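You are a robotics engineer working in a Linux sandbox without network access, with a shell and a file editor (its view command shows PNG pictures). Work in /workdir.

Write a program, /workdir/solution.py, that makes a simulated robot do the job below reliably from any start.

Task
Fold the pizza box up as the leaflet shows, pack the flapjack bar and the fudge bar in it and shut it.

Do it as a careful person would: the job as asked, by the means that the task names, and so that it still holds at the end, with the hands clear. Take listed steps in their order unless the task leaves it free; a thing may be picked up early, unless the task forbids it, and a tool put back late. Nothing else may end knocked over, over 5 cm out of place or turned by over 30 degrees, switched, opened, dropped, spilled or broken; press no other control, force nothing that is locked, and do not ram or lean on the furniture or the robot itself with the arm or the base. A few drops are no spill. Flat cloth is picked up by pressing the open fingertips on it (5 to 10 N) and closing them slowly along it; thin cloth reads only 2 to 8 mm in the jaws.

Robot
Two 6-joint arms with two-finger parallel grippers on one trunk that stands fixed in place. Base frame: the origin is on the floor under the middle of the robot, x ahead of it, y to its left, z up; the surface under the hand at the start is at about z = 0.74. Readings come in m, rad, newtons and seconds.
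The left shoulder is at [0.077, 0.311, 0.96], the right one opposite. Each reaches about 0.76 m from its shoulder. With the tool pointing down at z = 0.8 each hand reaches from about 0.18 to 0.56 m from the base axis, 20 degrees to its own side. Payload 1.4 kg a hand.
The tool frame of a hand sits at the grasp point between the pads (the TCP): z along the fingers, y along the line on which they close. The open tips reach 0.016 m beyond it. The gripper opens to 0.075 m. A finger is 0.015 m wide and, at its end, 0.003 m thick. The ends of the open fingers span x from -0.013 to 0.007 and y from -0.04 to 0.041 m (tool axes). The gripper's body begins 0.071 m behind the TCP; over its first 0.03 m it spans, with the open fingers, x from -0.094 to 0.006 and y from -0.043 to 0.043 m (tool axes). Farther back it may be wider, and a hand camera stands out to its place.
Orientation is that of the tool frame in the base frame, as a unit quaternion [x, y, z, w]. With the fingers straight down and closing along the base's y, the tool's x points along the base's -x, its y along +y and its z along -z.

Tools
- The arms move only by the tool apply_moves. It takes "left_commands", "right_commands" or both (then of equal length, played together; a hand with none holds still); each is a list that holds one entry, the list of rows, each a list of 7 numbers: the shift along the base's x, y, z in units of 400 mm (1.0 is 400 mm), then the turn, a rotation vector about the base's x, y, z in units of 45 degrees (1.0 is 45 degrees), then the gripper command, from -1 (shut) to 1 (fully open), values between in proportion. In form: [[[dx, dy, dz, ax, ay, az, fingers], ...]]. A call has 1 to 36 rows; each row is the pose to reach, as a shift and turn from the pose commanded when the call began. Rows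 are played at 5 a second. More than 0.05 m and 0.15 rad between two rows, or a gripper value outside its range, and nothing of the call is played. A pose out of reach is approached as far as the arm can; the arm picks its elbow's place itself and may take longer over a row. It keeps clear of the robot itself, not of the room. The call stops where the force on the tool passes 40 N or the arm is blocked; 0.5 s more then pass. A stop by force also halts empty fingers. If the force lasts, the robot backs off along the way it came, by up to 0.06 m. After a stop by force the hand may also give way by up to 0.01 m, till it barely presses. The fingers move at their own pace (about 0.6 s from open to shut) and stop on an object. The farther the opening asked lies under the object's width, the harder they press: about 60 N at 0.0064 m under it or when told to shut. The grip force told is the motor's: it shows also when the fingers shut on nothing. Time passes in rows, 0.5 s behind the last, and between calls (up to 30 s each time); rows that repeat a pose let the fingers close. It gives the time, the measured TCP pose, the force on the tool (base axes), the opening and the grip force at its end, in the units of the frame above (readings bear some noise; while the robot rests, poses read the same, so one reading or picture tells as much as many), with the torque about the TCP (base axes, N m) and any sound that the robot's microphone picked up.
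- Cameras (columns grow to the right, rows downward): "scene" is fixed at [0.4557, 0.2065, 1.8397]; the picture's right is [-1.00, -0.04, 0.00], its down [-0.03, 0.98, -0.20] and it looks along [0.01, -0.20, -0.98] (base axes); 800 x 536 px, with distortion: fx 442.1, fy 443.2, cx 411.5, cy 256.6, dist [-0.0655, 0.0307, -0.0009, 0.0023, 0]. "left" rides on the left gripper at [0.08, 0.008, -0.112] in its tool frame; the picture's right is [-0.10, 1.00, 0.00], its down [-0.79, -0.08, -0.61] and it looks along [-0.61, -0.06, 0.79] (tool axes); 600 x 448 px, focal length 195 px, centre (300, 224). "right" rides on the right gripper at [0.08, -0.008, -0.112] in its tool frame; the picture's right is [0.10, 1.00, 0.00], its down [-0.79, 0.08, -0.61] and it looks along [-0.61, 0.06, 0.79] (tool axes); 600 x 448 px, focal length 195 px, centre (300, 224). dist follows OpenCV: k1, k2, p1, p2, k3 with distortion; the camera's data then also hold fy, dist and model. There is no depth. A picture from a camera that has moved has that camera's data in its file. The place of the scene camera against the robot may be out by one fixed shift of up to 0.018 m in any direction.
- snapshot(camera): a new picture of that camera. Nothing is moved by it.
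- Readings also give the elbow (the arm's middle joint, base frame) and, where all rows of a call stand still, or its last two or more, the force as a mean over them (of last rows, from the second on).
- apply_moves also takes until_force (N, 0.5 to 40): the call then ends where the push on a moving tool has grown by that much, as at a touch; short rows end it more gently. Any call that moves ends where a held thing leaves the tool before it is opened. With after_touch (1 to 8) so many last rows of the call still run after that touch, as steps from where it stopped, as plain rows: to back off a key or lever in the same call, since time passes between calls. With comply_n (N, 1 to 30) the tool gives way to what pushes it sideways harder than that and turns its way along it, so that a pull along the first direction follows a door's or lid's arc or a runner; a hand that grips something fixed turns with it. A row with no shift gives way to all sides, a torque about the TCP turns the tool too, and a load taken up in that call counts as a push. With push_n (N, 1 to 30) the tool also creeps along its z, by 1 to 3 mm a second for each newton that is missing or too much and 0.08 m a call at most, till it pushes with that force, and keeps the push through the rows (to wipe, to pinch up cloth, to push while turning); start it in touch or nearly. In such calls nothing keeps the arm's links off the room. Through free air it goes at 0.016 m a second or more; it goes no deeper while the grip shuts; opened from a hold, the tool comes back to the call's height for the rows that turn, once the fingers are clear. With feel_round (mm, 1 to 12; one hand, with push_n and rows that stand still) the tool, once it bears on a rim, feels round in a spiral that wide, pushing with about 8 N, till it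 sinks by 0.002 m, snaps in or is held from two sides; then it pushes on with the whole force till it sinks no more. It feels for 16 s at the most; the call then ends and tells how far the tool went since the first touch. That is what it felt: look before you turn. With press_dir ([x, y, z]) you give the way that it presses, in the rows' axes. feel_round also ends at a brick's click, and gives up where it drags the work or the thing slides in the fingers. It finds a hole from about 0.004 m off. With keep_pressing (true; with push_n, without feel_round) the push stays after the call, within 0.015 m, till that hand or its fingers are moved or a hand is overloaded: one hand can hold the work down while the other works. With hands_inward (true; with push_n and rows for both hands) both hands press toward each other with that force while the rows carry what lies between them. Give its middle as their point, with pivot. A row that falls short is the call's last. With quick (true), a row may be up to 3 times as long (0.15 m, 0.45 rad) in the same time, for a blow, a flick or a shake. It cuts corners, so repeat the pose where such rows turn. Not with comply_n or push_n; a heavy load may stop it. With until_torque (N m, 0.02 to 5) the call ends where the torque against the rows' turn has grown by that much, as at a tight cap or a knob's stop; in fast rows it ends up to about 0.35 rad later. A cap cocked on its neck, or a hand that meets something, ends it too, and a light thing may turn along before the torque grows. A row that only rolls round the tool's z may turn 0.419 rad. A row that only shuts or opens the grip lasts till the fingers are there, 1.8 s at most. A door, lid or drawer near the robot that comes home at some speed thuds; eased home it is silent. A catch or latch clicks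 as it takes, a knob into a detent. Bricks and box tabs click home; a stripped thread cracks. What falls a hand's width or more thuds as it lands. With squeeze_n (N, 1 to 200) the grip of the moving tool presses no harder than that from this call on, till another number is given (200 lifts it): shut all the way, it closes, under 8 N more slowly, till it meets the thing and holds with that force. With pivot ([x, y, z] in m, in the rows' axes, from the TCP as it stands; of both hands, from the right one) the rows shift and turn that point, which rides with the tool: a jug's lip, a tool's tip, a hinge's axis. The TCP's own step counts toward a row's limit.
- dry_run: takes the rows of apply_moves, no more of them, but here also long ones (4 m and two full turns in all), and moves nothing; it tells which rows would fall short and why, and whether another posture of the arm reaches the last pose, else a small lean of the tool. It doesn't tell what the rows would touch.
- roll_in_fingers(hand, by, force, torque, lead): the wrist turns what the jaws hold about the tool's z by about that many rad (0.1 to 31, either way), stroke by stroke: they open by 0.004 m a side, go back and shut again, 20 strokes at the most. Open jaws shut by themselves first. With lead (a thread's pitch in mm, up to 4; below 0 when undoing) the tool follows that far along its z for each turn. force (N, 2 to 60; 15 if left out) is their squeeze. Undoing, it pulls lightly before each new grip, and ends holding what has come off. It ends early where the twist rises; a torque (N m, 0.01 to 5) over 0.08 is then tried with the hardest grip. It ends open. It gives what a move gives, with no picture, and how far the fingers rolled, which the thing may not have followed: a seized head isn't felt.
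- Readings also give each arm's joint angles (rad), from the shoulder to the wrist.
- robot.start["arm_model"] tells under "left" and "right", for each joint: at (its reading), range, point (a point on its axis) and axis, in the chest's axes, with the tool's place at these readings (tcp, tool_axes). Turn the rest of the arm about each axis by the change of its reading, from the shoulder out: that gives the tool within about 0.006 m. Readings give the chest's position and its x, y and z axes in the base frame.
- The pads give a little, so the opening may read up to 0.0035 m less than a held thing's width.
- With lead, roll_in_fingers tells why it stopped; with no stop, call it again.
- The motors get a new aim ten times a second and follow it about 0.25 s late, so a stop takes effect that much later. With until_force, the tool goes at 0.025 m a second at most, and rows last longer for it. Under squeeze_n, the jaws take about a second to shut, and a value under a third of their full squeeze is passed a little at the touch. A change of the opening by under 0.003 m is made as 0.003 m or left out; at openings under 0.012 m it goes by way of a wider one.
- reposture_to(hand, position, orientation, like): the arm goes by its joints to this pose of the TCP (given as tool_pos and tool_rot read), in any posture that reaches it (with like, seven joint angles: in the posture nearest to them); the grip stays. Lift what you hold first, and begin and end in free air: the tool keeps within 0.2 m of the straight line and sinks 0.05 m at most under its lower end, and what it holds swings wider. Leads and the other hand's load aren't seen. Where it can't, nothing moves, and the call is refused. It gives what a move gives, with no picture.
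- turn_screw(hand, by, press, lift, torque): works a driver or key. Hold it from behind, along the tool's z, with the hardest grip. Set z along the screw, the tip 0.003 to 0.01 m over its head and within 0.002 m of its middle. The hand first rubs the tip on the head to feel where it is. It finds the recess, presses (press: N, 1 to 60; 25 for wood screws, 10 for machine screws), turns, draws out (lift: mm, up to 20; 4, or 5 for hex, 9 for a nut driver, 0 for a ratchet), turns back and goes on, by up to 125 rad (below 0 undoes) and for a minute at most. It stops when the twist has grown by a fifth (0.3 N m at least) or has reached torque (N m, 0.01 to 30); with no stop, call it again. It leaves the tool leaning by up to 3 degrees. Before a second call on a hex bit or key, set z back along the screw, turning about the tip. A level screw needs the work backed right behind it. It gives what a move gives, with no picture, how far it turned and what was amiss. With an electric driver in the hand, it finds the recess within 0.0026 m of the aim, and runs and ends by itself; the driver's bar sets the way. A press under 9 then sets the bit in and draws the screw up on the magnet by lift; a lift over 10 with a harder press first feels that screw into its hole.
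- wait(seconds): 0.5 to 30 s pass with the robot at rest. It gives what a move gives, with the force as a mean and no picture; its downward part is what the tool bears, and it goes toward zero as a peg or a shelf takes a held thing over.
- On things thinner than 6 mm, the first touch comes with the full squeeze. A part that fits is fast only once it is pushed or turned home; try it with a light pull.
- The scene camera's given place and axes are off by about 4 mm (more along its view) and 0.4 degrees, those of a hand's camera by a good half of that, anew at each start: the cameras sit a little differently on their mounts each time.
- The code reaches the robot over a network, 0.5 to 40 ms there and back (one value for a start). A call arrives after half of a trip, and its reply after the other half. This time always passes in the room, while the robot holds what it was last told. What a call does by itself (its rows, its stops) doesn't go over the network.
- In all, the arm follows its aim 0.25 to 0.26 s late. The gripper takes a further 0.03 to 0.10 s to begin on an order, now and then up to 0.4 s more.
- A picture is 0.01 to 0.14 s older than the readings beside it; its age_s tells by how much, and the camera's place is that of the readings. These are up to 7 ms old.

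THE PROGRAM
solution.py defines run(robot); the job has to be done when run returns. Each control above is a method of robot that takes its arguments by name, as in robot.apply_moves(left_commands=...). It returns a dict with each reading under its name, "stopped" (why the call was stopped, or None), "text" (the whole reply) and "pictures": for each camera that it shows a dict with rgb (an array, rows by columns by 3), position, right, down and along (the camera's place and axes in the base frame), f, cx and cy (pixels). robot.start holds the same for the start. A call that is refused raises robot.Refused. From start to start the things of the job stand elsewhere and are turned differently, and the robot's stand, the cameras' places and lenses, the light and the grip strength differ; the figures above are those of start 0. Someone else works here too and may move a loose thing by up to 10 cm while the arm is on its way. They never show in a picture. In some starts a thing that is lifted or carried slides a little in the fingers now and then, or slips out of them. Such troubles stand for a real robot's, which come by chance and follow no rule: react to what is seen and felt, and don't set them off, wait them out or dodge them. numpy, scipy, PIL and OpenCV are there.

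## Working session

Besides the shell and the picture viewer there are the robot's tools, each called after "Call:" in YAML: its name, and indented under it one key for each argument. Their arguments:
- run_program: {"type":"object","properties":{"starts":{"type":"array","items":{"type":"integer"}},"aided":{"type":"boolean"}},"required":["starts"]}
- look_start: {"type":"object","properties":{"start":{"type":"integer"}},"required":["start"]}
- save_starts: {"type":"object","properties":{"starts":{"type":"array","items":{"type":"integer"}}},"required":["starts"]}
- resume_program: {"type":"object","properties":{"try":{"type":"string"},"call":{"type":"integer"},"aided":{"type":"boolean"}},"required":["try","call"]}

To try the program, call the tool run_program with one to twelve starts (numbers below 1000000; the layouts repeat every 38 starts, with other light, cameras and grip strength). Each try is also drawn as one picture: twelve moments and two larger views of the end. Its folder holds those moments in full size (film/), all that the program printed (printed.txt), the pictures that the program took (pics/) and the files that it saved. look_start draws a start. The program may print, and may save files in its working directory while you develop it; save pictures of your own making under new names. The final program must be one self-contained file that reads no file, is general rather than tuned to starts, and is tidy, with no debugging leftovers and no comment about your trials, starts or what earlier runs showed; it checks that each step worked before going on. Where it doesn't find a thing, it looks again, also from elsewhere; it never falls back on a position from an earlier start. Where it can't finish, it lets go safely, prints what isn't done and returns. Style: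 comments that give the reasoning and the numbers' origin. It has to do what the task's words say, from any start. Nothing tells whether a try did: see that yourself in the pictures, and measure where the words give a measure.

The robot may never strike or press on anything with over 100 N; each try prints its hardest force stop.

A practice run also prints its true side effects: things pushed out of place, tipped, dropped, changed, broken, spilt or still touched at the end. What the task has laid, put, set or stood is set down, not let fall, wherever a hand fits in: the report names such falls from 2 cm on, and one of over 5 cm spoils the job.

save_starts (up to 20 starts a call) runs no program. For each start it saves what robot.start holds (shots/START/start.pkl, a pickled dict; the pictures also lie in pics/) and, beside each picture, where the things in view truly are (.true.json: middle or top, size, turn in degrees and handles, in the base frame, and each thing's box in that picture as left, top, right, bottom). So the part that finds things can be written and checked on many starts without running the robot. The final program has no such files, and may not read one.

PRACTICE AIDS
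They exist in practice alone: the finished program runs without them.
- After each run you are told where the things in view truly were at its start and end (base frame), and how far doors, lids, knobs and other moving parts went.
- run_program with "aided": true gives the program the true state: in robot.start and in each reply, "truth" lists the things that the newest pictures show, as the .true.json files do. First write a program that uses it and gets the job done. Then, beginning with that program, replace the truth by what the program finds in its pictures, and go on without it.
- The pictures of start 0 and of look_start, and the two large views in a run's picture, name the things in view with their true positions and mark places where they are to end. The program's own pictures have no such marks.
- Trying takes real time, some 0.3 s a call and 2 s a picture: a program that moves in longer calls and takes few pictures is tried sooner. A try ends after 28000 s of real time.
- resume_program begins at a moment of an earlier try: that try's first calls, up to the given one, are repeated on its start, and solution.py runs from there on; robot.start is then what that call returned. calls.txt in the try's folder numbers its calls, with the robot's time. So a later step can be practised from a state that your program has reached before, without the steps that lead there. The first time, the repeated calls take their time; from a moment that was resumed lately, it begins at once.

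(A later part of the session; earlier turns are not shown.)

```bash
cd /workdir; cat src/i_bars.py src/j_job.py
```

```text
# ---------------------------------------------------------------- the bars
BALANCED=8
def bar_pose(place,floor,h,sign,along,pitch,slant,w,up=0):
    """The jaws across a bar that lies at (x, y, heading), the lower fingertip 3 mm above what it lies on."""
    a=heading(place[2]); y=cross(Z,a)*sign; R=rot(a,slant)@rot(y,pitch)@np.array([cross(y,-Z),y,-Z]).T
    low=(SHUT[:,:3]@R[2]+SHUT[:,4]*BAR[1]/2*R[2,1]-SHUT[:,3]).min(); at=np.array([-2.,0,9])
    return Pt([*(place[:2]+a[:2]*along),floor+3-low+at@R[2]+up],R,w,at)
def in_box(st,place):
    """A place in the room as seen in the box's frame."""
    return np.array([*((np.array([*place[:2],0])-st.c)@st.R)[:2],place[2]-place_of(st)[2]])
def in_room(st,spot): return np.array([*(st.c+st.R@[*spot[:2],0])[:2],spot[2]+place_of(st)[2]])
def bar_rim(place,wider=0):
    """Points round a bar's outline at the table's height."""
    corners=np.array(rectangle(BAR[0],BAR[1]+2*wider)[0]); P=np.linspace(corners,np.roll(corners,1,0),5).reshape(-1,2)
    return np.c_[P,0*P[:,0]]@rot(Z,place[2]).T+[*place[:2],TABLE]
def bar_points(place):
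    """Points 12 mm apart through the middle of a bar that lies on the table."""
    P=np.array([(u,v,BAR[2]/2) for u in np.linspace(-48,48,9) for v in(-18,-6,6,18)])
    return P@rot(Z,place[2]).T+[*place[:2],TABLE]
def to_walls(spot):
    """The least distance from a bar in the box to a wall; the rolled front takes 10 mm off the floor."""
    P=bar_rim(spot); return min(82-P[:,0].max(),87+P[:,0].min(),85-abs(P[:,1]).max())
def free_slots(b):
    """Places for a bar, side by side with the other one, with 12 mm between them for a finger. 34 mm off the middle leaves as much room to the wall."""
    def free(spot): return all(beyond(bar_rim(spot,12),block([*p[:2],TABLE],p[2],BAR/2)).min()>0 for p in b.packed.values())
    slots=([(*arc(off,a)-[2,0],a+90) for off in(34,39,44)] for a in(0,90,180,270))
    return [spot for row in slots for spot in list(filter(free,row))[:1]]
def plan_bar(b,st,name,slot,draws=100):
    """The best grasp for taking a bar to this place in the box: (worth, clearance, hand, turn of the bar, grasp)."""
    card=Card(st); lies=np.array(b.room.bars[name],float); floor=TABLE+THICK
    def clearance(h,flip,*how):
        goal=in_room(st,slot)+[0,0,flip]; m=np.inf
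        for pt,touch in((bar_pose(lies,TABLE,h,*how,OPEN),('base','lid','back')),(bar_pose(goal,floor,h,*how,60),('base',)),(bar_pose(goal,floor,h,*how,60,up=75),()),(bar_pose(lies,TABLE,h,*how,OPEN,up=40),())):
            m=min(m,b.spare(h,pt,card,touch,bar=name))
            if m<-15: break
        return m
    def score(h,flip,*how): return min(clearance(h,flip,*how),8)-0.04*abs(how[2])-0.3*abs(how[3])-0.15*abs(how[1])
    value,how=max((search(score,[h],[0,180],[1,-1],(-BALANCED,BALANCED),(-60,60),(-12,12),draws=draws) for h in HANDS),key=lambda f:f[0])
    return value,clearance(*how),*how
def note_bar(b,name,place):
    """Book a bar as packed if it lies well inside the box and leaves room for the other one."""
    spot=in_box(b.est.box(),place); b.room.bars.pop(name,None); b.packed[name]=spot
    if not b.locked or to_walls(spot)<5 or len(b.packed)<2 and not free_slots(b): del b.packed[name]; b.room.bars[name]=place
def seek_bar(b,name):
    """Look for a bar with the scene camera, then with a hand's camera where it was last."""
    for g in HANDS: make_way(b,g)
    def views():
        yield from scene_views(b)
        for place in filter(np.any,[b.room.bars.get(name,0),place_of(b.est.box())]):
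            h=min(HANDS,key=lambda h:abs(shoulder(h)[1]-place[1])); go_to_view(b,h,np.array([*place[:2],TABLE])); yield b.look(h); make_way(b,h)
    for vw in views():
        score,*place=find_bar(vw,name); log('seek',name,'%.2f'%score,I(place),tbar(name))
        if score>0.42: return note_bar(b,name,place)
    raise Stuck('the %s bar was not found'%name)
def draw_poses(place,h,along,bearing,far,low,*lean):
    """Shut fingers 5 mm behind a bar's far side, their tips `low` above the table, and the same after a pull of `far` mm. `along` counts toward the shoulder."""
    p=np.array([*place[:2],TABLE]); a,n=(v*np.sign(v@(p-shoulder(h))) for v in(heading(place[2]),heading(place[2]+90))); R=leaning(h,p,*lean)
    L=(SHUT[:,:3]-TIP)@R.T; r=SHUT[:,3]; z=low-(L[:,2]-r).min(); behind=(r-L@n)[z+L[:,2]-r<BAR[2]].max()+BAR[1]/2+5
    return [Pt(p-a*along+n*behind+Z*z-rot(Z,bearing)@n*d,R,0) for d in(0,far)]
def plan_draw(b,st,name,draws=100):
    """A bar pulled a little toward its near end swings into line with the arm, which suits the grasp."""
    card=Card(st); lies=np.array(b.room.bars[name],float); rim=(rim_points(st)@st.R.T+st.c)*[1,1,0]+Z*TABLE; middle=np.array([*lies[:2],TABLE])
    def score(h,along,bearing,far,low,*lean):
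        start,end=draw_poses(lies,h,along,bearing,far,low,*lean); m=min(b.spare(h,pt,card,(),bar=name) for pt in(start,end,start.but(Z*30)))
        if m>-15: m=min(m,*(b.spare(h,start.but((end.tcp-start.tcp)*t),card,(),bar=name) for t in(0.25,0.5,0.75)))
        if m<-15: return m
        P=middle+np.outer([0.25,0.5,0.75],end.tcp-start.tcp); free=min(cdist(P,rim).min(),beyond(P,b.room.solids(name)).min(),b.room.on_table(P).min())-62
        return min(m,6)+0.3*min(free,0)-0.08*np.linalg.norm((P[-1]-shoulder(h))[:2])-0.2*abs(along-7)-0.06*abs(bearing)-0.5*low+48
    return max((search(score,[h],(-10,35),(-30,30),(60,140),(0,8),(15,62),(-35,35),(-112,112),draws=3*draws) for h in HANDS),key=lambda f:f[0])
def draw_bar(b,name):
    """Hook a bar that is too far off for any grasp, and pull it nearer."""
    value,(h,*how)=plan_draw(b,b.est.box(),name); log('draw %.0f'%value,h,I(how)); make_way(b,OTHER[h]); let_go(b,h)
    b.travel(h,draw_poses(b.room.bars[name],h,*how)[0].but(Z*45))
    if sight_bar(b,h,name): b.room.bars[name]+=drag(b,h,*draw_poses(b.room.bars[name],h,*how),1.5,24)*[0.7,0.7,0]; b.outcomes=({},); seek_bar(b,name)
def sight_bar(b,h,name):
    """Measure the bar's place from the hand above it; a faint match will do where the bar was expected. False if it has been moved, so that the plan no longer holds.
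    A view flatter than 20 degrees tells nothing of the distance."""
    vw=b.look(h); score,*place=find_bar(vw,name); lies=np.array(b.room.bars[name],float); log('bar %.2f'%score,I(place),I(lies),tbar(name))
    change=way(lies,place); change[2]=(change[2]+90)%180-90; sight=unit([*lies[:2],TABLE]-vw.p); ahead=unit(sight*[1,1,0])
    vague=ahead*(change@ahead)*ramp(sight[2],-0.75,-0.35); off=np.linalg.norm((change-0.7*vague)*[1,1,2])
    if score<(0.2 if off<25 else 0.42) or off>30 and sight[2]>-0.6: seek_bar(b,name); return False
    b.room.bars[name]=lies+change-vague
    return off<30
def carry_bar(b,name,h,how,goal,floor,lift):
    """Take a bar across its width with 5 N, which leaves no dent, lift it this high and set it down at goal(). If the way is barred, it is put back."""
    make_way(b,OTHER[h]); let_go(b,h); lies=np.array(b.room.bars[name],float); boxed=floor>TABLE
    def pick(w,**k): return bar_pose(lies,TABLE,h,*how,w,**k)
    def put(w,**k): return bar_pose(goal(),floor,h,*how,w,**k)
    def held(): return abs(b.width(h)-BAR[1])<7
    def carry(*pts,step=14): return b.go(h,*(pt.but(grip=30) for pt in pts),step=step) and held()
    b.travel(h,pick(OPEN,up=50))
    if not sight_bar(b,h,name): return
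    lies=b.room.bars[name]
    shift=follow(b,h,[pick(OPEN,up=25)],step=14); follow(b,h,[pick(OPEN)],shift*0.8,step=10); rep(b,h,'down')
    b.go(h,pick(54),step=5); b.go(h,*[pick(48).but(grip=30)]*6,squeeze_n=5); rep(b,h,'grip'); del b.room.bars[name]
    b.cargo[h]=(bar_points(lies)-pick(48).tcp)@pick(48).R; trail=[pick(48,up=lift)]
    try:
        lack,pts=b.route(h,put(48,up=95 if boxed else lift),trail[0]) if lift>1 else (0,[put(48,up=lift)]); log('lack %.0f'%lack)
        if lack>-8 and held() and carry(*trail) and carry(*(trail:=trail+pts)[1:],step=22):
            if boxed: observe(b,h)
            carry(*(put(48,up=z) for z in((75,12) if boxed else (min(lift,12),))),*[put(48,up=-3)]*2,step=10); rep(b,h,'set')
    except Stuck as why: log('carry:',why)
    if held() and b.here(h).point(b.aim[h].at)[2]>TABLE+30:
        nearest=int(np.argmin([np.linalg.norm(pt.tcp-b.aim[h].tcp) for pt in trail]))
        b.outcomes=({},); carry(*trail[nearest::-1],*[pick(48,up=-3)]*2); rep(b,h,'back')
    b.cargo={}; b.go(h,*[b.aim[h].but(w=max(b.width(h),60))]*2,step=12,squeeze_n=200,again=1,carry_on=True)
    b.go(h,b.aim[h].but(Z*max(TABLE+(95 if boxed else 65)-b.aim[h].point()[2],0)),step=12,again=1,carry_on=True); b.room.bars[name]=lies
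    vw=b.look(h); b.est.see(vw); score,*place=find_bar(b.est.view(h,vw.pic,vw.tool),name); log('bar %.2f'%score,I(way(goal(),place)),tbar(name))
    if score>0.42 and (boxed or unit([*place[:2],TABLE]-vw.p)[2]<-0.6): note_bar(b,name,place)
    else: seek_bar(b,name)
def bar_reach(b,name,place,h,how,card,*ups): return min(b.spare(h,bar_pose(place,TABLE,h,*how,OPEN,up),card,('base','lid','back'),bar=name) for up in ups)
def grasps(b,name,card,end):
    """The best grasp of a bar where it lies, no further than `end` off its middle, for each hand and either way round: (clearance, hand, grasp)."""
    lies=np.array(b.room.bars[name],float)
    for h in HANDS:
        for sign in(1,-1):
            def score(*how): return min(bar_reach(b,name,lies,h,how,card,0,40),7)-0.3*abs(how[3])-2*abs(how[1])/end
            how=search(score,[sign],(-end,end),(-62,62),(-10,10),draws=120)[1]; yield bar_reach(b,name,lies,h,how,card,0,40),h,how
def plan_move(b,name,worth,height,later):
    """The place on the table that `worth` likes best, with 25 mm beside the bar for the fingers and within reach when the card stands as in `later`: (least clearance, hand, place, grasp).
    A bar that only slides may be taken near its end."""
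    card=Card(b.est.box()); lies=np.array(b.room.bars[name],float); others=b.room.solids(name); found=[(-np.inf,-np.inf,None,None,None)]
    def free(P): return min(beyond(P,others).min(),card.gaps(P).min())
    def clearance(h,goal,how):
        m=min(free(bar_rim(goal,25))-4,b.room.on_table(bar_rim(goal)).min()-20)
        if not height: m=min(m,*(free(bar_rim(lies+(goal-lies)*t)) for t in(0.25,0.5,0.75)))
        for place,state,ups in((goal,later,(0,40)),(lies,card,(0,40)),((lies+goal)/2,card,(height,))):
            if m>-15: m=min(m,bar_reach(b,name,place,h,how,state,*ups))
        return m
    for room,h,(sign,along,pitch,slant) in grasps(b,name,card,BALANCED if height else 44):
        def move(far,az,turned,pitch): return np.array([*(shoulder(h)+far*heading(az))[:2],lies[2]+turned]),(sign,along,pitch,slant)
        def score(*x): goal,how=move(*x); return min(clearance(h,goal,how),7)+worth(h,goal)-0.02*abs(how[2])-0.01*np.linalg.norm(goal-lies)
        if room<-4: continue
        value,x=search(score,(380,690),(-35,20) if h=='left' else (-20,35),(-90,90),(pitch-4,pitch+4) if room<12 else (max(pitch-45,-60),min(pitch+45,60)),draws=600); goal,how=move(*x)
        found.append((value-0.3*abs(slant),clearance(h,goal,how),h,goal,how))
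    return max(found,key=lambda f:f[0])[1:]
def in_the_way(place):
    """How far a bar reaches into the two circles that the tray and the lid sweep at the places that suit the arms best."""
    return max(0,*(r-np.linalg.norm(bar_rim(place)[:,:2]-c,axis=1).min() for c,r in(((440,-30),250),((330,-300),220))))
def clear_bar(b,name):
    """While the blank is flat, see that a bar lies out of the way of the folding, and where a hand can take it past the folded box. It is set on a bare part of the table."""
    for g in HANDS: make_way(b,g)
    lies=b.room.bars[name]; own=block([*lies[:2],TABLE],lies[2],BAR/2+20); later=Card(State([440,-20,TABLE],rot(Z,88),{**ROLLED,'back':22,'flap':60,**dict.fromkeys(EARS+WINGS,90)})); reach=max(room for room,_,_ in grasps(b,name,later,BALANCED))
    if reach>2 and in_the_way(lies)<35: return b.cleared.add(name)
    vw=b.look('scene'); bare=colours(vw)['table']
    def worth(h,place):
        P=np.r_[bar_rim(place,25),bar_rim(place,-10)]; share=np.maximum(lookup(vw,bare,P),beyond(P,own)[:,0]<=0).mean()
        return 30*min(share-0.9,0)-0.15*in_the_way(place)-0.06*max(np.linalg.norm((shoulder(h)-[*place[:2],0])[:2])-600,0)
    room,h,goal,how=plan_move(b,name,worth,30,later); log('clear %.0f'%room,h,I(lies),'%.0f/%.0f'%(in_the_way(lies),reach),*(h and (I(goal),'%.0f'%in_the_way(goal),I(how)) or()))
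    if room>-1 and worth(h,goal)+min(room,3)>min(reach,3)-0.15*in_the_way(lies)+2: carry_bar(b,name,h,how,lambda:goal,TABLE,30)
    elif not(reach<-1 and room<=-1 and fetch_bar(b,name)): b.cleared.add(name)
def fetch_bar(b,name):
    """Bring a bar that is too far off for a grasp at its middle nearer to a shoulder, and into line with the arm. False if it is as well placed as can be."""
    def worth(h,place):
        arm=np.array([*place[:2],960])-shoulder(h); return -0.08*max(np.linalg.norm(arm),540)-4*abs(heading(place[2]+90)@unit(arm))
    card=Card(b.est.box()); room,h,goal,how=plan_move(b,name,worth,0,card); log('tow %.0f'%room,*(h and (h,I(goal),I(how)) or()))
    if room>-2 and worth(h,goal)>worth(h,b.room.bars[name])+2: carry_bar(b,name,h,how,lambda:goal,TABLE,1)
    elif max(reach for reach,_,_ in grasps(b,name,card,BALANCED))<0: draw_bar(b,name)
    else: return False
    return True
def pack_bar(b,name):
    """Put a bar into the box, at a place that leaves a good one for the other bar."""
    st=b.est.box(); plans=[]
    for slot in free_slots(b):
        value,*plan=plan_bar(b,st,name,slot); opposite=(-4-slot[0],-slot[1],slot[2])
        later=min([plan_bar(b,st,n,opposite,60)[0] for n in b.room.bars if n!=name],default=0); plans.append((value+0.7*max(min(later,3),-10),slot,*plan))
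    _,slot,room,h,flip,*how=max(plans,key=lambda f:f[0]); log('pack',I([p[0] for p in plans]),I(slot),'%.0f'%room,h,I(how))
    if room<0 and b.tries['pack the '+name]<4 and fetch_bar(b,name): return
    if room<-8: raise Stuck('no hand can take the %s bar to the box'%name)
    carry_bar(b,name,h,how,lambda:in_room(b.est.box(),slot)+[0,0,flip],TABLE+THICK,45)
# ---------------------------------------------------------------- the job
# plan(body, state, draws) gives (worth, ...); do(body, plan) carries it out; a plan worth less than `good` asks for a better place; `unease` ranks the places.
Step=namedtuple('Step','name plan do good unease')
EARS,WINGS=('bear+','bear-','fear+','fear-'),('wing+','wing-')
def deed(name,do,*what): return Step(name,lambda b,st,draws:(0,),lambda b,plan:do(b,*what),0,None)
def pinching(name,least,most,good,unease):
    return Step('pinch '+name,lambda b,st,draws:plan_pinch(b,st,name,draws),lambda b,plan:fold_flap(b,name,plan,least,most),good,unease)
def scooping(verb,name,unease,goal,force,seconds):
    return Step(verb+name,lambda b,st,draws:plan_scoop(b,st,name,goal,draws),lambda b,plan:scoop(b,name,plan,goal,force,seconds),6,unease)
def sweeping(verb,name,unease,goal,seconds):
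    return Step(verb+name,lambda b,st,draws:plan_ear(b,st,name,goal,draws),lambda b,plan:fold_ear(b,name,plan,goal,seconds),5,unease)
def next_step(b):
    """The first thing that is still to be done. An angle that is aimed for is eased by 2 degrees with each go, down to what will just do."""
    st=b.est.box(); a=st.ang
    def lacks(step,name,aim,least): return a[name]<max(aim-2*b.tries[step+name],least)
    if not b.locked:
        for n in sorted(b.room.bars,key=lambda n:-b.room.bars[n][1]):
            if not handles(st) and n not in b.cleared and b.tries['clear away the '+n]<4: return deed('clear away the '+n,clear_bar,n)
        if not handles(st): return pinching(max(SIDES,key=lambda n:plan_pinch(b,st,n)[0]+a[n]-3*b.tries['pinch '+n]),66,145,0,FOR_TRAY)
        for n in SIDES:
            if lacks('pinch ',n,66,55) and max(a['fear'+n[-1]],a['bear'+n[-1]])<30: return pinching(n,66,145,6,FOR_TRAY)
        for n in SIDES:
            if max(a['fear'+n[-1]],a['bear'+n[-1]])<30 and lacks('crease ',n,83,76): return scooping('crease ',n,FOR_TRAY,147,24,4)
        for n in EARS:
            if lacks('turn ',n,*((84,74) if n[0]=='b' else (76,70))): return sweeping('turn ',n,FOR_TRAY,*((160,4) if n[0]=='b' else (142,2)))
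        if a['front']+bend(st,'inner')<21: return pinching('inner',21,70,3,FOR_TRAY)
        for n in SIDES:
            if not wedged(st) and lacks('true ',n,84,79): return scooping('true ',n,FOR_TRAY,102,0,1)
        return Step('roll the front',plan_roll,roll_over,6,FOR_TRAY)
    if lid_angle(st)<11:
        for n in EARS[:2]:
            if lacks('true ',n,88,82): return sweeping('true ',n,FOR_TRAY,166,4)
        for n in WINGS:
            if lacks('pinch ',n,66,55): return pinching(n,66,145,6,FOR_WINGS)
        for n in WINGS:
            if lacks('crease ',n,89,83): return scooping('crease ',n,FOR_WINGS,158,0,5)
        if lacks('pinch ','flap',48,40): return pinching('flap',48,102,6,FOR_LID)
        return Step('raise the back',lambda b,st,draws:plan_raise(b,st,80,draws),lambda b,plan:raise_lid(b,plan,80),4,FOR_LID)
    for n in BARS:
        if n not in b.room.bars and n not in b.packed: return deed('find the '+n,seek_bar,n)
        if n not in b.packed: return deed('pack the '+n,pack_bar,n)
    if lid_angle(st)<178 or a['flap']<80: return Step('shut the lid',plan_shut,shut_lid,6,FOR_LID)
    if not b.checked: return deed('check the lid',check_lid)
def take_step(b,step):
    """Plan the step, move the box first if that gives the hands more room, and do it."""
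    st=b.est.box(); plan=step.plan(b,st,100)
    if -40<plan[0]<step.good: plan=max(plan,step.plan(b,st,220),key=lambda f:f[0])
    if plan[0]<step.good and b.tries['shift for '+step.name]<2:
        log(step.name,'only %.0f'%plan[0]); b.tries['shift for '+step.name]+=1; place=find_place(b,st,step,plan[0])
        if place is not None: return shift_box(b,place)
    b.tries[step.name]+=1; told(b,step,plan)
    if plan[0]<-14: raise Stuck('there is no room for it')
    step.do(b,plan)
def do_job(b):
    """Returns what could not be done, or None."""
    survey(b); lost=False; troubles=0
    while troubles<25:
        try:
            if lost: lost=False; refind(b)
            if b.outcomes: take_stock(b)
            step=next_step(b)
            if step is None: return None
            if b.tries[step.name]>=6: break
            take_step(b,step)
        except Stuck as why: log('STUCK',why); troubles+=1; lost=isinstance(why,Lost); come_clear(b)
    return next_step(b).name
def run(robot):
    b=Body(robot); work(b)
def work(b):
    try: left=do_job(b)
    except(Stuck,b.robot.Refused) as why: left=str(why)
    come_clear(b)
    for h in HANDS:
        with suppress(Stuck):
            if b.room: b.play({h:b.route(h,rest_pose(h))[1]},squeeze_n=200)
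    print('Not done: %s, and what follows it.'%left if left else 'The box is folded, packed and shut.')
```

```bash
cd /workdir; cat src/a_base.py src/b_box.py src/d_room.py src/e_move.py
```

```text
import copy
import re
from collections import Counter, namedtuple
from contextlib import suppress

import numpy as np
import cv2
from scipy.spatial.distance import cdist
from scipy.spatial.transform import Rotation

X, Y, Z = np.eye(3)
TABLE = 740.0


def turn(vec):
    """Rotation matrix of a rotation vector in radians."""
    return cv2.Rodrigues(np.array(vec, float))[0]


def rot(axis, degrees):
    return turn(np.asarray(axis, float) * np.radians(degrees))


def rotvec(R):
    return Rotation.from_matrix(R).as_rotvec()


def unit(v):
    return np.asarray(v, float) / (np.linalg.norm(v) + 1e-12)


def cross(a, b):
    return np.array([a[1] * b[2] - a[2] * b[1], a[2] * b[0] - a[0] * b[2], a[0] * b[1] - a[1] * b[0]])


def heading(degrees):
    return np.array([np.cos(np.radians(degrees)), np.sin(np.radians(degrees)), 0.0])


def azimuth(v):
    return np.degrees(np.arctan2(v[1], v[0]))


def wrap(degrees):
    return (degrees + 180) % 360 - 180


def ramp(x, a, b):
    t = np.clip((x - a) / (b - a), 0, 1)
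    return t * t * (3 - 2 * t)


# ---------------------------------------------------------------- the arms
# Link lengths and joint ranges are those of robot.start["arm_model"].
HANDS = ('left', 'right')
SIDE = {'left': 1, 'right': -1}
UPPER, FORE, FORE_BEND, WRIST = 264.0, 252.3, 0.2401, 73.7
TOOL = np.array([44.0, 0.0, 166.6])
Q_LOW = np.array([-2.58, -1.536, 0.40, -1.536, 0.035, -2.059])
Q_HIGH = np.array([2.58, 2.059, 3.054, 1.536, 3.107, 2.059])
STRAIGHT = Q_LOW[2] + 0.025
TIP = np.array([4.0, 0.0, 16.0])
OPEN = 75.0


def shoulder(hand):
    return np.array([60.0, 300.0 * SIDE[hand], 960.0])


def forward(hand, q):
    """TCP, tool axes, and a point on and the axis of each joint."""
    s = -SIDE[hand]
    out = np.array([np.cos(s * q[0]), np.sin(s * q[0]), 0.0])
    side = np.array([-out[1], out[0], 0.0])

    def link(a):
        return np.sin(a) * out + np.cos(a) * Z

    p0 = shoulder(hand)
    p1 = p0 + 20 * out
    p2 = p1 + UPPER * link(q[1])
    p3 = p2 + FORE * link(q[1] + q[2] - FORE_BEND)
    a = q[1] + q[2] + q[3]
    p4 = p3 + WRIST * link(a)
    x0 = link(a + np.pi / 2)
    b, c = s * (q[4] - np.pi / 2), s * q[5]
    z = np.cos(b) * link(a) - np.sin(b) * side
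    y0 = np.cos(b) * side + np.sin(b) * link(a)
    R = np.array([np.cos(c) * x0 + np.sin(c) * y0, np.cos(c) * y0 - np.sin(c) * x0, z]).T
    return p4 + R @ TOOL, R, np.array([p0, p1, p2, p3, p4, p4]), np.array([s * Z, side, side, side, s * x0, s * z])


def inverse(hand, p, R):
    """Joint angles for a TCP pose, elbow up; out of reach, the arm points at it with the elbow as straight as it goes."""
    s = -SIDE[hand]
    w = p - R @ TOOL - shoulder(hand)
    az = np.arctan2(w[1], w[0])
    out = np.array([np.cos(az), np.sin(az), 0.0])
    z = R[:, 2]
    b = np.arcsin(np.clip(z[1] * out[0] - z[0] * out[1], -1, 1))
    a = np.arctan2(z @ out, z[2]) % (2 * np.pi)
    r, h = np.hypot(w[0], w[1]) - 20 - WRIST * np.sin(a), w[2] - WRIST * np.cos(a)
    e = np.arccos(np.clip((r * r + h * h - UPPER ** 2 - FORE ** 2) / (2 * UPPER * FORE), -1, np.cos(STRAIGHT - FORE_BEND)))
    q1 = np.arctan2(r, h) - np.arctan2(FORE * np.sin(e), UPPER + FORE * np.cos(e))
    x0 = np.cos(a) * out - np.sin(a) * Z
    c = np.arctan2(R[:, 0] @ cross(z, x0), R[:, 0] @ x0)
    return np.array([s * az, q1, e + FORE_BEND, a - q1 - e - FORE_BEND, np.pi / 2 - s * b, s * c])


def joint_margin(q):
    return float(np.minimum(q - Q_LOW, Q_HIGH - q).min())


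def weight_torque(points, axes, R):
    """Torque (N m) of the links' weight on joints 2 to 5, from rough link masses."""
    torque = np.zeros(6)
    for kg, at, n in ((1.3, (points[1] + points[2]) / 2, 2), (1.0, (points[2] + points[3]) / 2, 3),
                      (0.45, points[4], 4), (0.9, points[4] + 70 * R[:, 2], 5)):
        d = at - points[:n]
        torque[:n] -= 9.81e-3 * kg * (axes[:n, 0] * d[:, 1] - axes[:n, 1] * d[:, 0])
    return torque[1:5]


def pointing(az, tilt=0.0, roll=0.0):
    """Tool axes: fingers leaning `tilt` degrees from straight down toward azimuth `az`, then rolled."""
    return rot(Z, az) @ rot(Y, -tilt) @ np.diag([-1.0, 1.0, -1.0]) @ rot(Z, -roll)
THICK=2.6
def mirror(poly): return [(u,-v) for u,v in poly][::-1]
def sym(half): return half+mirror(half)
_side=[(88.2,86.6),(88.2,139.6),(-88.2,139.6),(-88.2,86.6)]
_ear=[(88.2,89.5),(148.2,89.5),(148.2,127),(129.5,137),(88.2,137)]
_bear=[(-u,v) for u,v in _ear][::-1]
_wing=[(-150,82),(-153,93),(-163,105),(-180,119),(-199,127.3),(-294,127.3),(-309,82)]
# name: parent, point on hinge, direction away from parent, outline
PANELS={
 'base':(None,(0,0),(1,0),sym([(91.6,86.6),(-91.6,86.6)])),
 'front':('base',(91.6,0),(1,0),sym([(144.6,87),(91.6,87)])),
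 'top':('front',(144.6,0),(1,0),sym([(151.5,83.5),(144.6,83.5)])),
 'inner':('top',(151.5,0),(1,0),sym([(203.8,81),(151.5,83.5)])),
 'back':('base',(-91.6,0),(-1,0),sym([(-91.6,87),(-144.6,87)])),
 'lid':('back',(-144.6,0),(-1,0),sym([(-144.6,82),(-317.6,82)])),
 'flap':('lid',(-317.6,0),(-1,0),sym([(-317.6,77),(-362.5,64.5)])),
}
for _n,_f,_s in(('+',list,1),('-',mirror,-1)):
    PANELS['side'+_n]=('base',(0,86.6*_s),(0,_s),_f(_side))
    PANELS['fear'+_n]=('side'+_n,(88.2,0),(1,0),_f(_ear))
    PANELS['bear'+_n]=('side'+_n,(-88.2,0),(-1,0),_f(_bear))
    PANELS['wing'+_n]=('lid',(0,82*_s),(0,_s),_f(_wing))
NAMES=list(PANELS); HINGES=NAMES[1:]
def frames(ang):
    "pose of each panel in box frame (mm); flat coordinates have z=0 in the card's middle"
    F={'base':(np.eye(3),np.array([0,0,THICK/2]))}
    for n in HINGES:
        par,p,d,_=PANELS[n]; a=np.radians(ang.get(n,0)); c,s=np.cos(a),np.sin(a)
        d=np.array([*d,0.]); z=np.array([0,0,1.]); p=np.array([*p,0.])
        R=np.eye(3)+(c-1)*(np.outer(d,d)+np.outer(z,z))+s*(np.outer(z,d)-np.outer(d,z))
        Rp,tp=F[par]; F[n]=(Rp@R,tp+Rp@(p-R@p))
    return F
def _samples(step=5.):
    out=[]
    for i,n in enumerate(NAMES):
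        P=np.array(PANELS[n][3],float)
        for a,b in zip(P,np.roll(P,-1,0)):
            L=np.linalg.norm(b-a); t=(b-a)/L; k=max(1,int(L/step))
            for s in (np.arange(k)+0.5)/k: out.append([i,*(a+(b-a)*s),t[0],t[1]])
    return np.array(out)
SAMP=_samples()
POLY=[np.array(PANELS[n][3],float) for n in NAMES]
def cam_of(pic):
    return np.array(pic['position'],float),_ortho(np.c_[pic['right'],pic['down'],pic['along']])
def _ortho(R):
    U,_,V=np.linalg.svd(R); return U@V
def pix(pic,d):
    z=np.maximum(d[...,2],1e-6); x=d[...,0]/z; y=d[...,1]/z
    if 'dist' in pic:
        k1,k2,p1,p2,k3=pic['dist']; r2=np.minimum(x*x+y*y,2); k=1+k1*r2+k2*r2*r2+k3*r2**3
        x,y=x*k+2*p1*x*y+p2*(r2+2*x*x),y*k+p1*(r2+2*y*y)+2*p2*x*y
    return np.stack([pic['f']*x+pic['cx']-0.5,pic.get('fy',pic['f'])*y+pic['cy']-0.5],-1)
def hits(F,o,D):
    "ray parameter at which rays o+t*D meet each panel (inf: miss)"
    out=np.full((len(NAMES),len(D)),np.inf)
    for i,n in enumerate(NAMES):
        R,t=F[n]; ol=(o-t)@R; Dl=D@R; s=-ol[2]/np.where(abs(Dl[:,2])<1e-9,1e-9,Dl[:,2])
        q=ol[:2]+s[:,None]*Dl[:,:2]; P=POLY[i]; E=np.roll(P,-1,0)-P
        ins=((q[:,None,1]-P[:,1])*E[:,0]-(q[:,None,0]-P[:,0])*E[:,1]>=0).all(1)&(s>0)
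        out[i,ins]=s[ins]
    return out
# ---------------------------------------------------------------- what the arms must keep clear of
def _hand_balls():
    balls=[]
    for z,x0,x1,r in((14,-4,3,2),(7,-7,2,2.7),(-1,-11,1,3.7),(-10,-18,0,5),(-20,-27,-1,6),(-31,-44,-2,7.5),(-43,-72,-4,9),(-57,-84,-6,12)):
        for x in np.linspace(x0,x1,int((x1-x0)/(1.5*r+3))+2): balls+=[(x,s*r,z,r,s) for s in(1,-1)]
    balls+=[(x,s*19,-55,8,s) for x in(-89,-1) for s in(1,-1)]+[(x,y,-74,15,0) for x in(-80,-57,-33,-10) for y in(-28,0,28)]
    balls+=[(-44,0,z,29,0) for z in(-105,-128,-150)]+[(x,0,-124,8,0) for x in(0,18,36,54)]+[(86,0,-121,21,0)]
    return np.array(balls,float)
BALLS=_hand_balls()
# link (upper arm, forearm, wrist), offset across it, offset along it from its far joint, radius
LINKS=np.array([(0,-10,-198,45),(0,-10,-132,45),(0,-10,-66,45),(0,-12,5,62),(1,-58,-240,55),(1,-47,-190,40),(1,-35,-145,33),(1,-24,-100,33),(1,-12,-55,37),(1,0,-3,48),
                (2,-4,-54,46),(2,-8,0,31),(2,-44,7,28),(2,-70,-19,32),(2,-72,9,31)])
LINK_R=LINKS[:,3]
RADII=np.r_[BALLS[:,3],LINK_R]
FINGER=np.r_[BALLS[:,4],LINK_R*0]
DEPTH=np.r_[16-BALLS[:,2],LINK_R*0+300]
BIG=(RADII>=7.5)|(DEPTH<3)
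def arm_balls(h,q,w):
    p,R,pts,ax=forward(h,q); c=BALLS[:,:3].copy(); c[:,1]+=BALLS[:,4]*w/2
    along=np.diff(pts[1:5],axis=0)/[[UPPER],[FORE],[WRIST]]; x,y,_=ax[1]; across=along@[[0,0,-y],[0,0,x],[y,-x,0]]; k=LINKS[:,0]
    return np.vstack([p+c@R.T,pts[2+k]+across[k]*LINKS[:,1:2]+along[k]*LINKS[:,2:3]])
def obstacle(*arms):
    """The larger balls of an arm in one or more postures, as rows of x, y, z and radius."""
    return np.vstack([np.c_[P,RADII][BIG] for P in arms])
def apart(P,other): return float(((cdist(P[BIG],other[:,:3])-other[:,3]).min(1)-RADII[BIG]).min())
def block(centre,yaw,half):
    """The six faces of an upright block, as rows of outward normal and offset."""
    N=np.r_[rot(Z,yaw).T,-rot(Z,yaw).T]; return np.c_[N,-N@centre-np.r_[half,half]]
def beyond(P,faces):
    """Distance of points from solids given by their faces (one column for each solid); negative within."""
    e=(P@faces[...,:3].reshape(-1,3).T+faces[...,3].ravel()).reshape(*P.shape[:-1],-1,6)
    return np.sqrt((np.maximum(e,0)**2).sum(-1))+np.minimum(e.max(-1),0)
CHEST=block([0,0,829],0,[162,390,29])
def _edges():
    out=np.zeros((len(POLY),8,3)); out[:,:,2]=-1e3
    for i,P in enumerate(POLY):
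        E=np.roll(P,-1,0)-P; n=np.c_[E[:,1],-E[:,0]]/np.linalg.norm(E,axis=1)[:,None]; out[i,:len(P)]=np.c_[n,-(n*P).sum(1)]
    return out
EDGES=_edges()
class Card:
    """The box in one state, ready for distance checks."""
    def __init__(s,state):
        F=state.frames(); s.R=np.array([F[n][0] for n in NAMES]); s.t=np.array([F[n][1] for n in NAMES])
    def gaps(s,P):
        L=(P[None]-s.t[:,None])@s.R
        out=np.maximum((L[...,:2]@EDGES[:,:,:2].transpose(0,2,1)+EDGES[:,None,:,2]).max(2),0)
        return np.hypot(out,L[...,2])-THICK/2
SOFT=FINGER!=0
CARD_MARGIN=RADII+np.where(DEPTH>200,14,np.where(SOFT,3,8))
class Room:
    """The table's near edge (heading of its inward normal, distance), the leaflet and the bars (x, y, heading)."""
    def __init__(s,edge,leaflet,bars):
        s.edge,s.leaflet,s.bars=edge,leaflet,bars; s.cache={}; s.keep_out=[]
    def on_table(s,P): return P@heading(s.edge[0])-s.edge[1]
    def solids(s,but=None):
        """The faces of the chest, the leaflet and the bars."""
        key=tuple(tuple(place) for n,place in s.bars.items() if n!=but)
        if key not in s.cache:
            foot=np.array([*s.leaflet[:2],TABLE]); back=heading(s.leaflet[2]); stand=block(foot+100*back,s.leaflet[2],[100,SHEET[0]/2,SHEET[2]])
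            slope=unit(Z*SHEET[1]-back*SHEET[2]); stand[3]=[*slope,-slope@foot]
            s.cache[key]=np.array([CHEST,stand]+[block([x,y,TABLE],yaw,[BAR[0]/2,BAR[1]/2,BAR[2]+THICK]) for x,y,yaw in key])
        return np.array([*s.cache[key],*s.keep_out]) if s.keep_out else s.cache[key]
    def spare(s,P,card,touch=None,bar=None):
        """The least clearance (mm) beyond what errors of pose may use up. With `touch`, the fingers may meet the table and those panels."""
        gaps=card.gaps(P)-CARD_MARGIN; table=P[:,2]-TABLE-RADII-10*~SOFT
        if touch is not None:
            for n in touch: gaps[NAMES.index(n),SOFT]=np.inf
            table[DEPTH<25]=np.inf
        solid=(beyond(P,s.solids(bar))-RADII[:,None]).min(0)
        return float(min(gaps.min(),table.min(),(solid-[14,20,6,6,6][:len(solid)]).min()))
FRICTION=np.radians([0.27,0.8,0.5,0.4,0.47,0.45])
STIFF=np.array([80,80,80,40,10,10.])
OTHER={'left':'right','right':'left'}
class Stuck(Exception):
    """A step can't go on as planned."""
class Lost(Stuck):
    """The box isn't where or as it was believed to be."""
class Pt:
    """A way point: tool point `at` is at p; R tool axes; w opening; f force the tool is to put on things; grip: opening asked for"""
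    def __init__(s,p,R,w,at=TIP,f=(0,0,0),grip=None):
        s.R=R; s.w=w; s.at=np.array(at,float); s.f=np.array(f,float); s.tcp=np.array(p,float)-R@s.at; s.grip=w if grip is None else grip
    def point(s,at=None): return s.tcp+s.R@(s.at if at is None else at)
    def but(s,shift=(0,0,0),w=None,f=None,grip=None):
        return Pt(s.point()+shift,s.R,s.w if w is None else w,s.at,s.f if f is None else f,grip if grip is not None or w is not None else s.grip)
def finger(sign,w): return TIP+[0,sign*w/2,0]
def between(a,b,step,spin=6.):
    pa,pb=a.point(b.at),b.point(); d=rotvec(b.R@a.R.T)
    n=max(1,int(np.ceil(max(np.linalg.norm(pb-pa)/step,np.linalg.norm(b.tcp-a.tcp)/36,np.degrees(np.linalg.norm(d))/spin,np.linalg.norm(b.f-a.f)/6,abs(b.w-a.w)/max(step*1.5,6))-1e-6)))
    return [Pt(pa+(pb-pa)*t,turn(d*t)@a.R,a.w+(b.w-a.w)*t,b.at,a.f+(b.f-a.f)*t,a.grip+(b.grip-a.grip)*t) for t in np.arange(1,n+1)/n]
def pose_of(h,q,w): return Pt(*forward(h,q)[:2],w,np.zeros(3))
def rest_pose(h,swing=20): return Pt(shoulder(h)+heading(swing*SIDE[h])*215+Z*15,pointing(swing*SIDE[h]),OPEN)
def pressing(h,q,pt):
    """How far the joints' aims must lie beyond q, so that the soft arm puts the way point's force on things."""
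    p,R,pts,ax=forward(h,q); return np.cross(ax,p+R@pt.at-pts)@pt.f/1000/STIFF
def span(q): return (UPPER+FORE)*np.cos((q[2]-FORE_BEND)/2)
def ease(q):
    """Room left in the joints, in mm of the same worth as clearance. The wrist sags by some degrees, and the arm gives way when more than 502 mm are asked for between shoulder and wrist."""
    return float(min(150*min((np.minimum(q-Q_LOW,Q_HIGH-q)-[0.05,0.05,0,0.1,0.15,0.1]).min(),2.45-q[2]),2*(502-span(q))))
MOST_LAG=0.17
SHORT=r'(left|right) hand out of reach[^:]*: row (\d+).*?short by ([\d.]+) m and ([\d.]+) rad'
class Body:
    def __init__(s,robot):
        s.robot=robot; s.last=robot.start; s.est=Belief(robot.start); s.room=None
        s.cmd={h:s.read(h) for h in HANDS}; s.aim={h:s.here(h) for h in HANDS}
        s.lead={h:np.zeros(6) for h in HANDS}; s.bias={h:np.zeros(6) for h in HANDS}; s.fric={h:FRICTION.copy() for h in HANDS}
        s.q={h:inverse(h,*s.read(h)) for h in HANDS}; s.lost=set(); s.holding={}; s.cargo={}; s.clicks=0
        s.tries=Counter(); s.cleared=set(); s.packed={}; s.locked=False; s.doubts=s.outcomes=(); s.checked=False
    def read(s,h): return np.array(s.last[h+'_tool_pos'])*1000,Rotation.from_quat(s.last[h+'_tool_rot']).as_matrix()
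    def width(s,h): return s.last[h+'_width']*1000
    def here(s,h):
        p,R=s.est.true(h,*s.read(h)); return Pt(p,R,min(s.width(h),OPEN),np.zeros(3))
    def balls(s,h,pt=None):
        pt=pt or s.aim[h]; return arm_balls(h,inverse(h,pt.tcp,pt.R),pt.w)
    def bulk(s,h,*pts):
        """An arm as an obstacle to the other one. The robot's own check goes by the poses that are asked for, so these count too."""
        postures=[]
        for pt in pts or [s.aim[h]]: motor=s.est.joints(h,pt.tcp,pt.R,1); postures+=[s.balls(h,pt),arm_balls(h,motor+pressing(h,motor,pt),pt.w)]
        return obstacle(*postures)
    def spare(s,h,pt,card,touch=None,other=None,bar=None):
        q=inverse(h,pt.tcp,pt.R)
        if ease(q)<-40 or q[2]<STRAIGHT+1e-6: return min(ease(q),-28)-np.linalg.norm(forward(h,q)[0]-pt.tcp)
        motor=s.est.joints(h,pt.tcp,pt.R,1)
        if ease(motor)<-15: return ease(motor)
        lag=pressing(h,motor,pt) if pt.f.any() else np.zeros(6)
        return min(ease(motor),500*(MOST_LAG-abs(lag[1])),s.clearance(arm_balls(h,q,pt.w),arm_balls(h,motor+lag,pt.w),card,touch,other,bar))
    def clearance(s,true,asked,card,touch=None,other=None,bar=None):
        room=min(s.room.spare(true,card,touch,bar),(beyond(asked,CHEST[None])[:,0]-RADII).min()-4)
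        return room if other is None else min(room,apart(true,other)-6,apart(asked,other)-10)
    def path(s,h,pts,step=30.,spin=6.):
        out=[s.aim[h]]
        for p in pts: out+=between(out[-1],p,step,spin)
        return out[1:]
    def row(s,h,pt):
        q=s.est.joints(h,pt.tcp,pt.R); s.lead[h]=np.clip(s.lead[h]+(q-s.q[h])/0.003,-1,1); s.q[h]=q
        lag=pressing(h,q,pt); lag/=max(abs(lag[1])/(MOST_LAG-0.008),1)
        p,R,_,_=forward(h,np.clip(q+lag+s.fric[h]*s.lead[h]+s.bias[h],Q_LOW+0.02,Q_HIGH-0.02))
        return p,R,pt
    def play(s,paths,free=False,again=0,carry_on=False,**kw):
        rows={h:[s.row(h,p) for p in v] for h,v in paths.items()}; n=max(len(v) for v in rows.values())
        rows={h:v+v[-1:]*(n-len(v)) for h,v in rows.items()}
        i=shortfalls=0
        while i<n:
            out=[]; index=[]; prev={h:s.cmd[h] for h in rows}
            while i<n:
                d={h:(rows[h][i][0]-prev[h][0],rotvec(rows[h][i][1]@prev[h][1].T)) for h in rows}
                k=int(max(max(np.linalg.norm(a)/48,np.linalg.norm(b)/0.144) for a,b in d.values()))+1
                if out and (len(out)+k>36 or any(np.trace(rows[h][i][1]@s.cmd[h][1].T)<-0.7 for h in rows)): break
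                for t in np.arange(1,k+1)/k: out.append({h:(prev[h][0]+d[h][0]*t,turn(d[h][1]*t)@prev[h][1],rows[h][i][2]) for h in rows})
                prev={h:rows[h][i][:2] for h in rows}; index+=[i]*k; i+=1
            args={h+'_commands':[[[*((r[h][0]-s.cmd[h][0])/400).tolist(),*(rotvec(r[h][1]@s.cmd[h][1].T)/(np.pi/4)).tolist(),float(np.clip(2*r[h][2].grip/OPEN-1,-1,1))] for r in out]] for h in rows}
            was={h:s.read(h) for h in rows}
            s.last=s.robot.apply_moves(**args,**kw); s.note()
            short={h:(int(k),1000*float(far),float(turned)) for h,k,far,turned in re.findall(SHORT,s.last['text'])}
            end=min([len(out)]+[k for k,_,_ in short.values()])
            for h in rows:
                before=out[end-2][h] if end>1 else s.cmd[h]; s.cmd[h]=out[end-1][h][:2]; s.aim[h]=out[end-1][h][2]; p,R=s.read(h)
                s.est.moved(h,np.linalg.norm(p-was[h][0])/120+np.linalg.norm(rotvec(R@was[h][1].T))/0.7+0.03)
                if h in short:
                    s.lost.add(h); (p,R),(_,far,turned)=s.cmd[h],short[h]
                    s.cmd[h]=(p+unit(before[0]-p)*far,turn(unit(rotvec(before[1]@R.T))*turned)@R)
            if s.last['stopped']:
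                for h in rows: s.cmd[h]=s.read(h); s.halt(h)
                at=re.search(r'row (\d+)',s.last['stopped'])
                if not(again and at and ('limit' in s.last['stopped'] or carry_on and 'left the tool' in s.last['stopped'])): return False
                again-=1; i=index[min(int(at.group(1)),len(index))-1]
            elif short:
                shortfalls+=1; i=index[end-1]+1
                if shortfalls>10 or max(far for _,far,_ in short.values())>(25 if i==n else 50):
                    for h in rows: s.halt(h)
                    raise Stuck('an arm cannot follow its way')
        if free:
            for h in rows:
                if h in s.lost or np.linalg.norm(s.read(h)[0]-forward(h,s.q[h])[0])>25: s.resync(h); continue
                e=np.clip(s.q[h]-inverse(h,*s.read(h)),-0.02,0.02); e[1:4]*=ramp(s.q[h][2],0.6,1.0)
                s.bias[h]+=0.25*e; s.fric[h]=np.clip(s.fric[h]+0.2*e*s.lead[h],0.4*FRICTION,2*FRICTION)
        return True
    def halt(s,h):
        """Take the pose where the hand has stopped as its aim."""
        grip=s.aim[h].grip; s.aim[h]=s.here(h); s.aim[h].grip=grip; s.q[h]=inverse(h,*s.read(h)); s.lead[h]*=0
    def note(s): s.clicks+=s.last['text'].count('click')
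    def wait(s,seconds): s.last=s.robot.wait(seconds=seconds); s.note()
    def go(s,h,*pts,step=30.,spin=6.,**kw): return s.play({h:s.path(h,pts,step,spin)},**kw)
    def resync(s,h):
        """After a stop the robot's commanded pose is unknown; a move by the joints sets it anew."""
        p,R,_=s.row(h,s.aim[h])
        try: s.last=s.robot.reposture_to(hand=h,position=(p/1000).tolist(),orientation=Rotation.from_matrix(R).as_quat().tolist(),like=list(s.last[h+'_joint angles']))
        except s.robot.Refused: return
        s.cmd[h]=(p,R); s.lost.discard(h); s.note()
    def berth(s,h,q,w,card,other):
        """The clearance of an arm on its way, and of what it carries."""
        p,R,_,_=forward(h,q); room=s.clearance(arm_balls(h,q,w),arm_balls(h,s.est.joints(h,p,R,1),w),card,None,other)
        if h not in s.cargo: return room
        P=p+s.cargo[h]@R.T; return min(room,card.gaps(P).min()-18,beyond(P,s.room.solids()).min()-18,P[:,2].min()-TABLE-22,s.room.on_table(P).min()+8)
    def route(s,h,goal,start=None):
        """Poses that lead by the joints to the goal, and how much they lack of 14 mm clearance. It tries the direct way, ways over higher poses, then random detours."""
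        start=start or s.aim[h]; card=Card(s.est.box()); other=s.bulk(OTHER[h]); a,z,home=(inverse(h,p.tcp,p.R) for p in(start,goal,rest_pose(h)))
        def raised(q,by): return q+np.array([0,-0.3,0.05,0.05,0,0])*by
        def tucked(q): return np.r_[q[0],home[1:5],q[5]]
        vias=[[],[raised((a+z)/2,0.5)]]+[[raised(a,k),raised(z,k)] for k in(0.35,0.8,1.4)]+[[raised(a,k),tucked(a),tucked(z),raised(z,k)] for k in(0,0.4,0.9)]+[[raised(a,k),home,raised(z,k)] for k in(0,0.4,0.9)]
        vias+=[[z+(a-z)*DICE.uniform()+DICE.normal(size=6)*[0.1,0.25,0.3,0.3,0.15,0.2]] for _ in range(80)]
        best=(-np.inf,None); ends=[s.berth(h,q,p.w,card,other) for q,p in((a,start),(z,goal))]
        for via in vias:
            qs=[a]
            for q in via+[z]:
                n=int(max(abs(q-qs[-1])/[0.07,0.07,0.09,0.12,0.12,0.135]))+1; qs+=list(np.linspace(qs[-1],q,n+1)[1:])
            k=np.arange(len(qs)); ws=start.w+(goal.w-start.w)*np.minimum(k/min(k[-1],5),1)
            need=np.minimum(14,np.minimum(ends[0]-2+3*k,ends[1]-2+3*k[::-1]))
            lack=np.inf
            for q,w,m in zip(qs,ws,need):
                lack=min(lack,s.berth(h,q,w,card,other)-m,300*joint_margin(q))
                if lack<best[0]: break
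            if lack>best[0]: best=(lack,[pose_of(h,q,w) for q,w in zip(qs[1:-1],ws[1:-1])]+[goal])
            if lack>=0 or via is vias[10] and best[0]>-6: break
        return best
    def at_rest(s,h): return np.linalg.norm(s.aim[h].tcp-rest_pose(h).tcp)<5
    def travel(s,h,goal):
        if h in s.lost and s.here(h).point(TIP)[2]>TABLE+25: s.halt(h); s.resync(h)
        lack,pts=s.route(h,goal)
        if lack<-14 and not s.at_rest(OTHER[h]) and not s.aim[OTHER[h]].f.any():
            s.play({OTHER[h]:s.route(OTHER[h],rest_pose(OTHER[h]))[1]}); lack,pts=s.route(h,goal)
        if lack<-14: raise Stuck('no clear way for the %s arm'%h)
        return s.play({h:pts},free=True,squeeze_n=200)
    def look(s,name):
        r=s.robot.snapshot(camera=name); tell(r)
        vw=s.est.view(name,r['pictures'][name],None if name=='scene' else s.read(name)); vw.room=s.room
        for h in HANDS: vw.hide(s.balls(h,s.here(h)),RADII*np.where(DEPTH>200,0.85,1))
        for h,P in s.cargo.items(): vw.hide(s.here(h).tcp+P@s.here(h).R.T,np.full(len(P),13))
        return vw
DICE=np.random.default_rng(0)
def search(score,*ranges,draws=150):
    """The best arguments for score(): random draws from the ranges (lists are choices), then smaller and smaller steps from the best."""
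    dice=DICE
    def draw(near=None,size=1):
        return [(r[dice.integers(len(r))] if near is None else near[i]) if isinstance(r,list) else dice.uniform(*r) if near is None
                else float(np.clip(near[i]+dice.normal()*size*(r[1]-r[0]),*r)) for i,r in enumerate(ranges)]
    found=sorted(((score(*x),x) for x in(draw() for _ in range(draws))),key=lambda f:-f[0])[:3]
    for k in range(draws):
        i=k%3 if k<draws//2 else int(np.argmax([f[0] for f in found])); x=draw(found[i][1],0.15*(1-k/draws)+0.015); v=score(*x)
        if v>found[i][0]: found[i]=(v,x)
    return max(found,key=lambda f:f[0])
```

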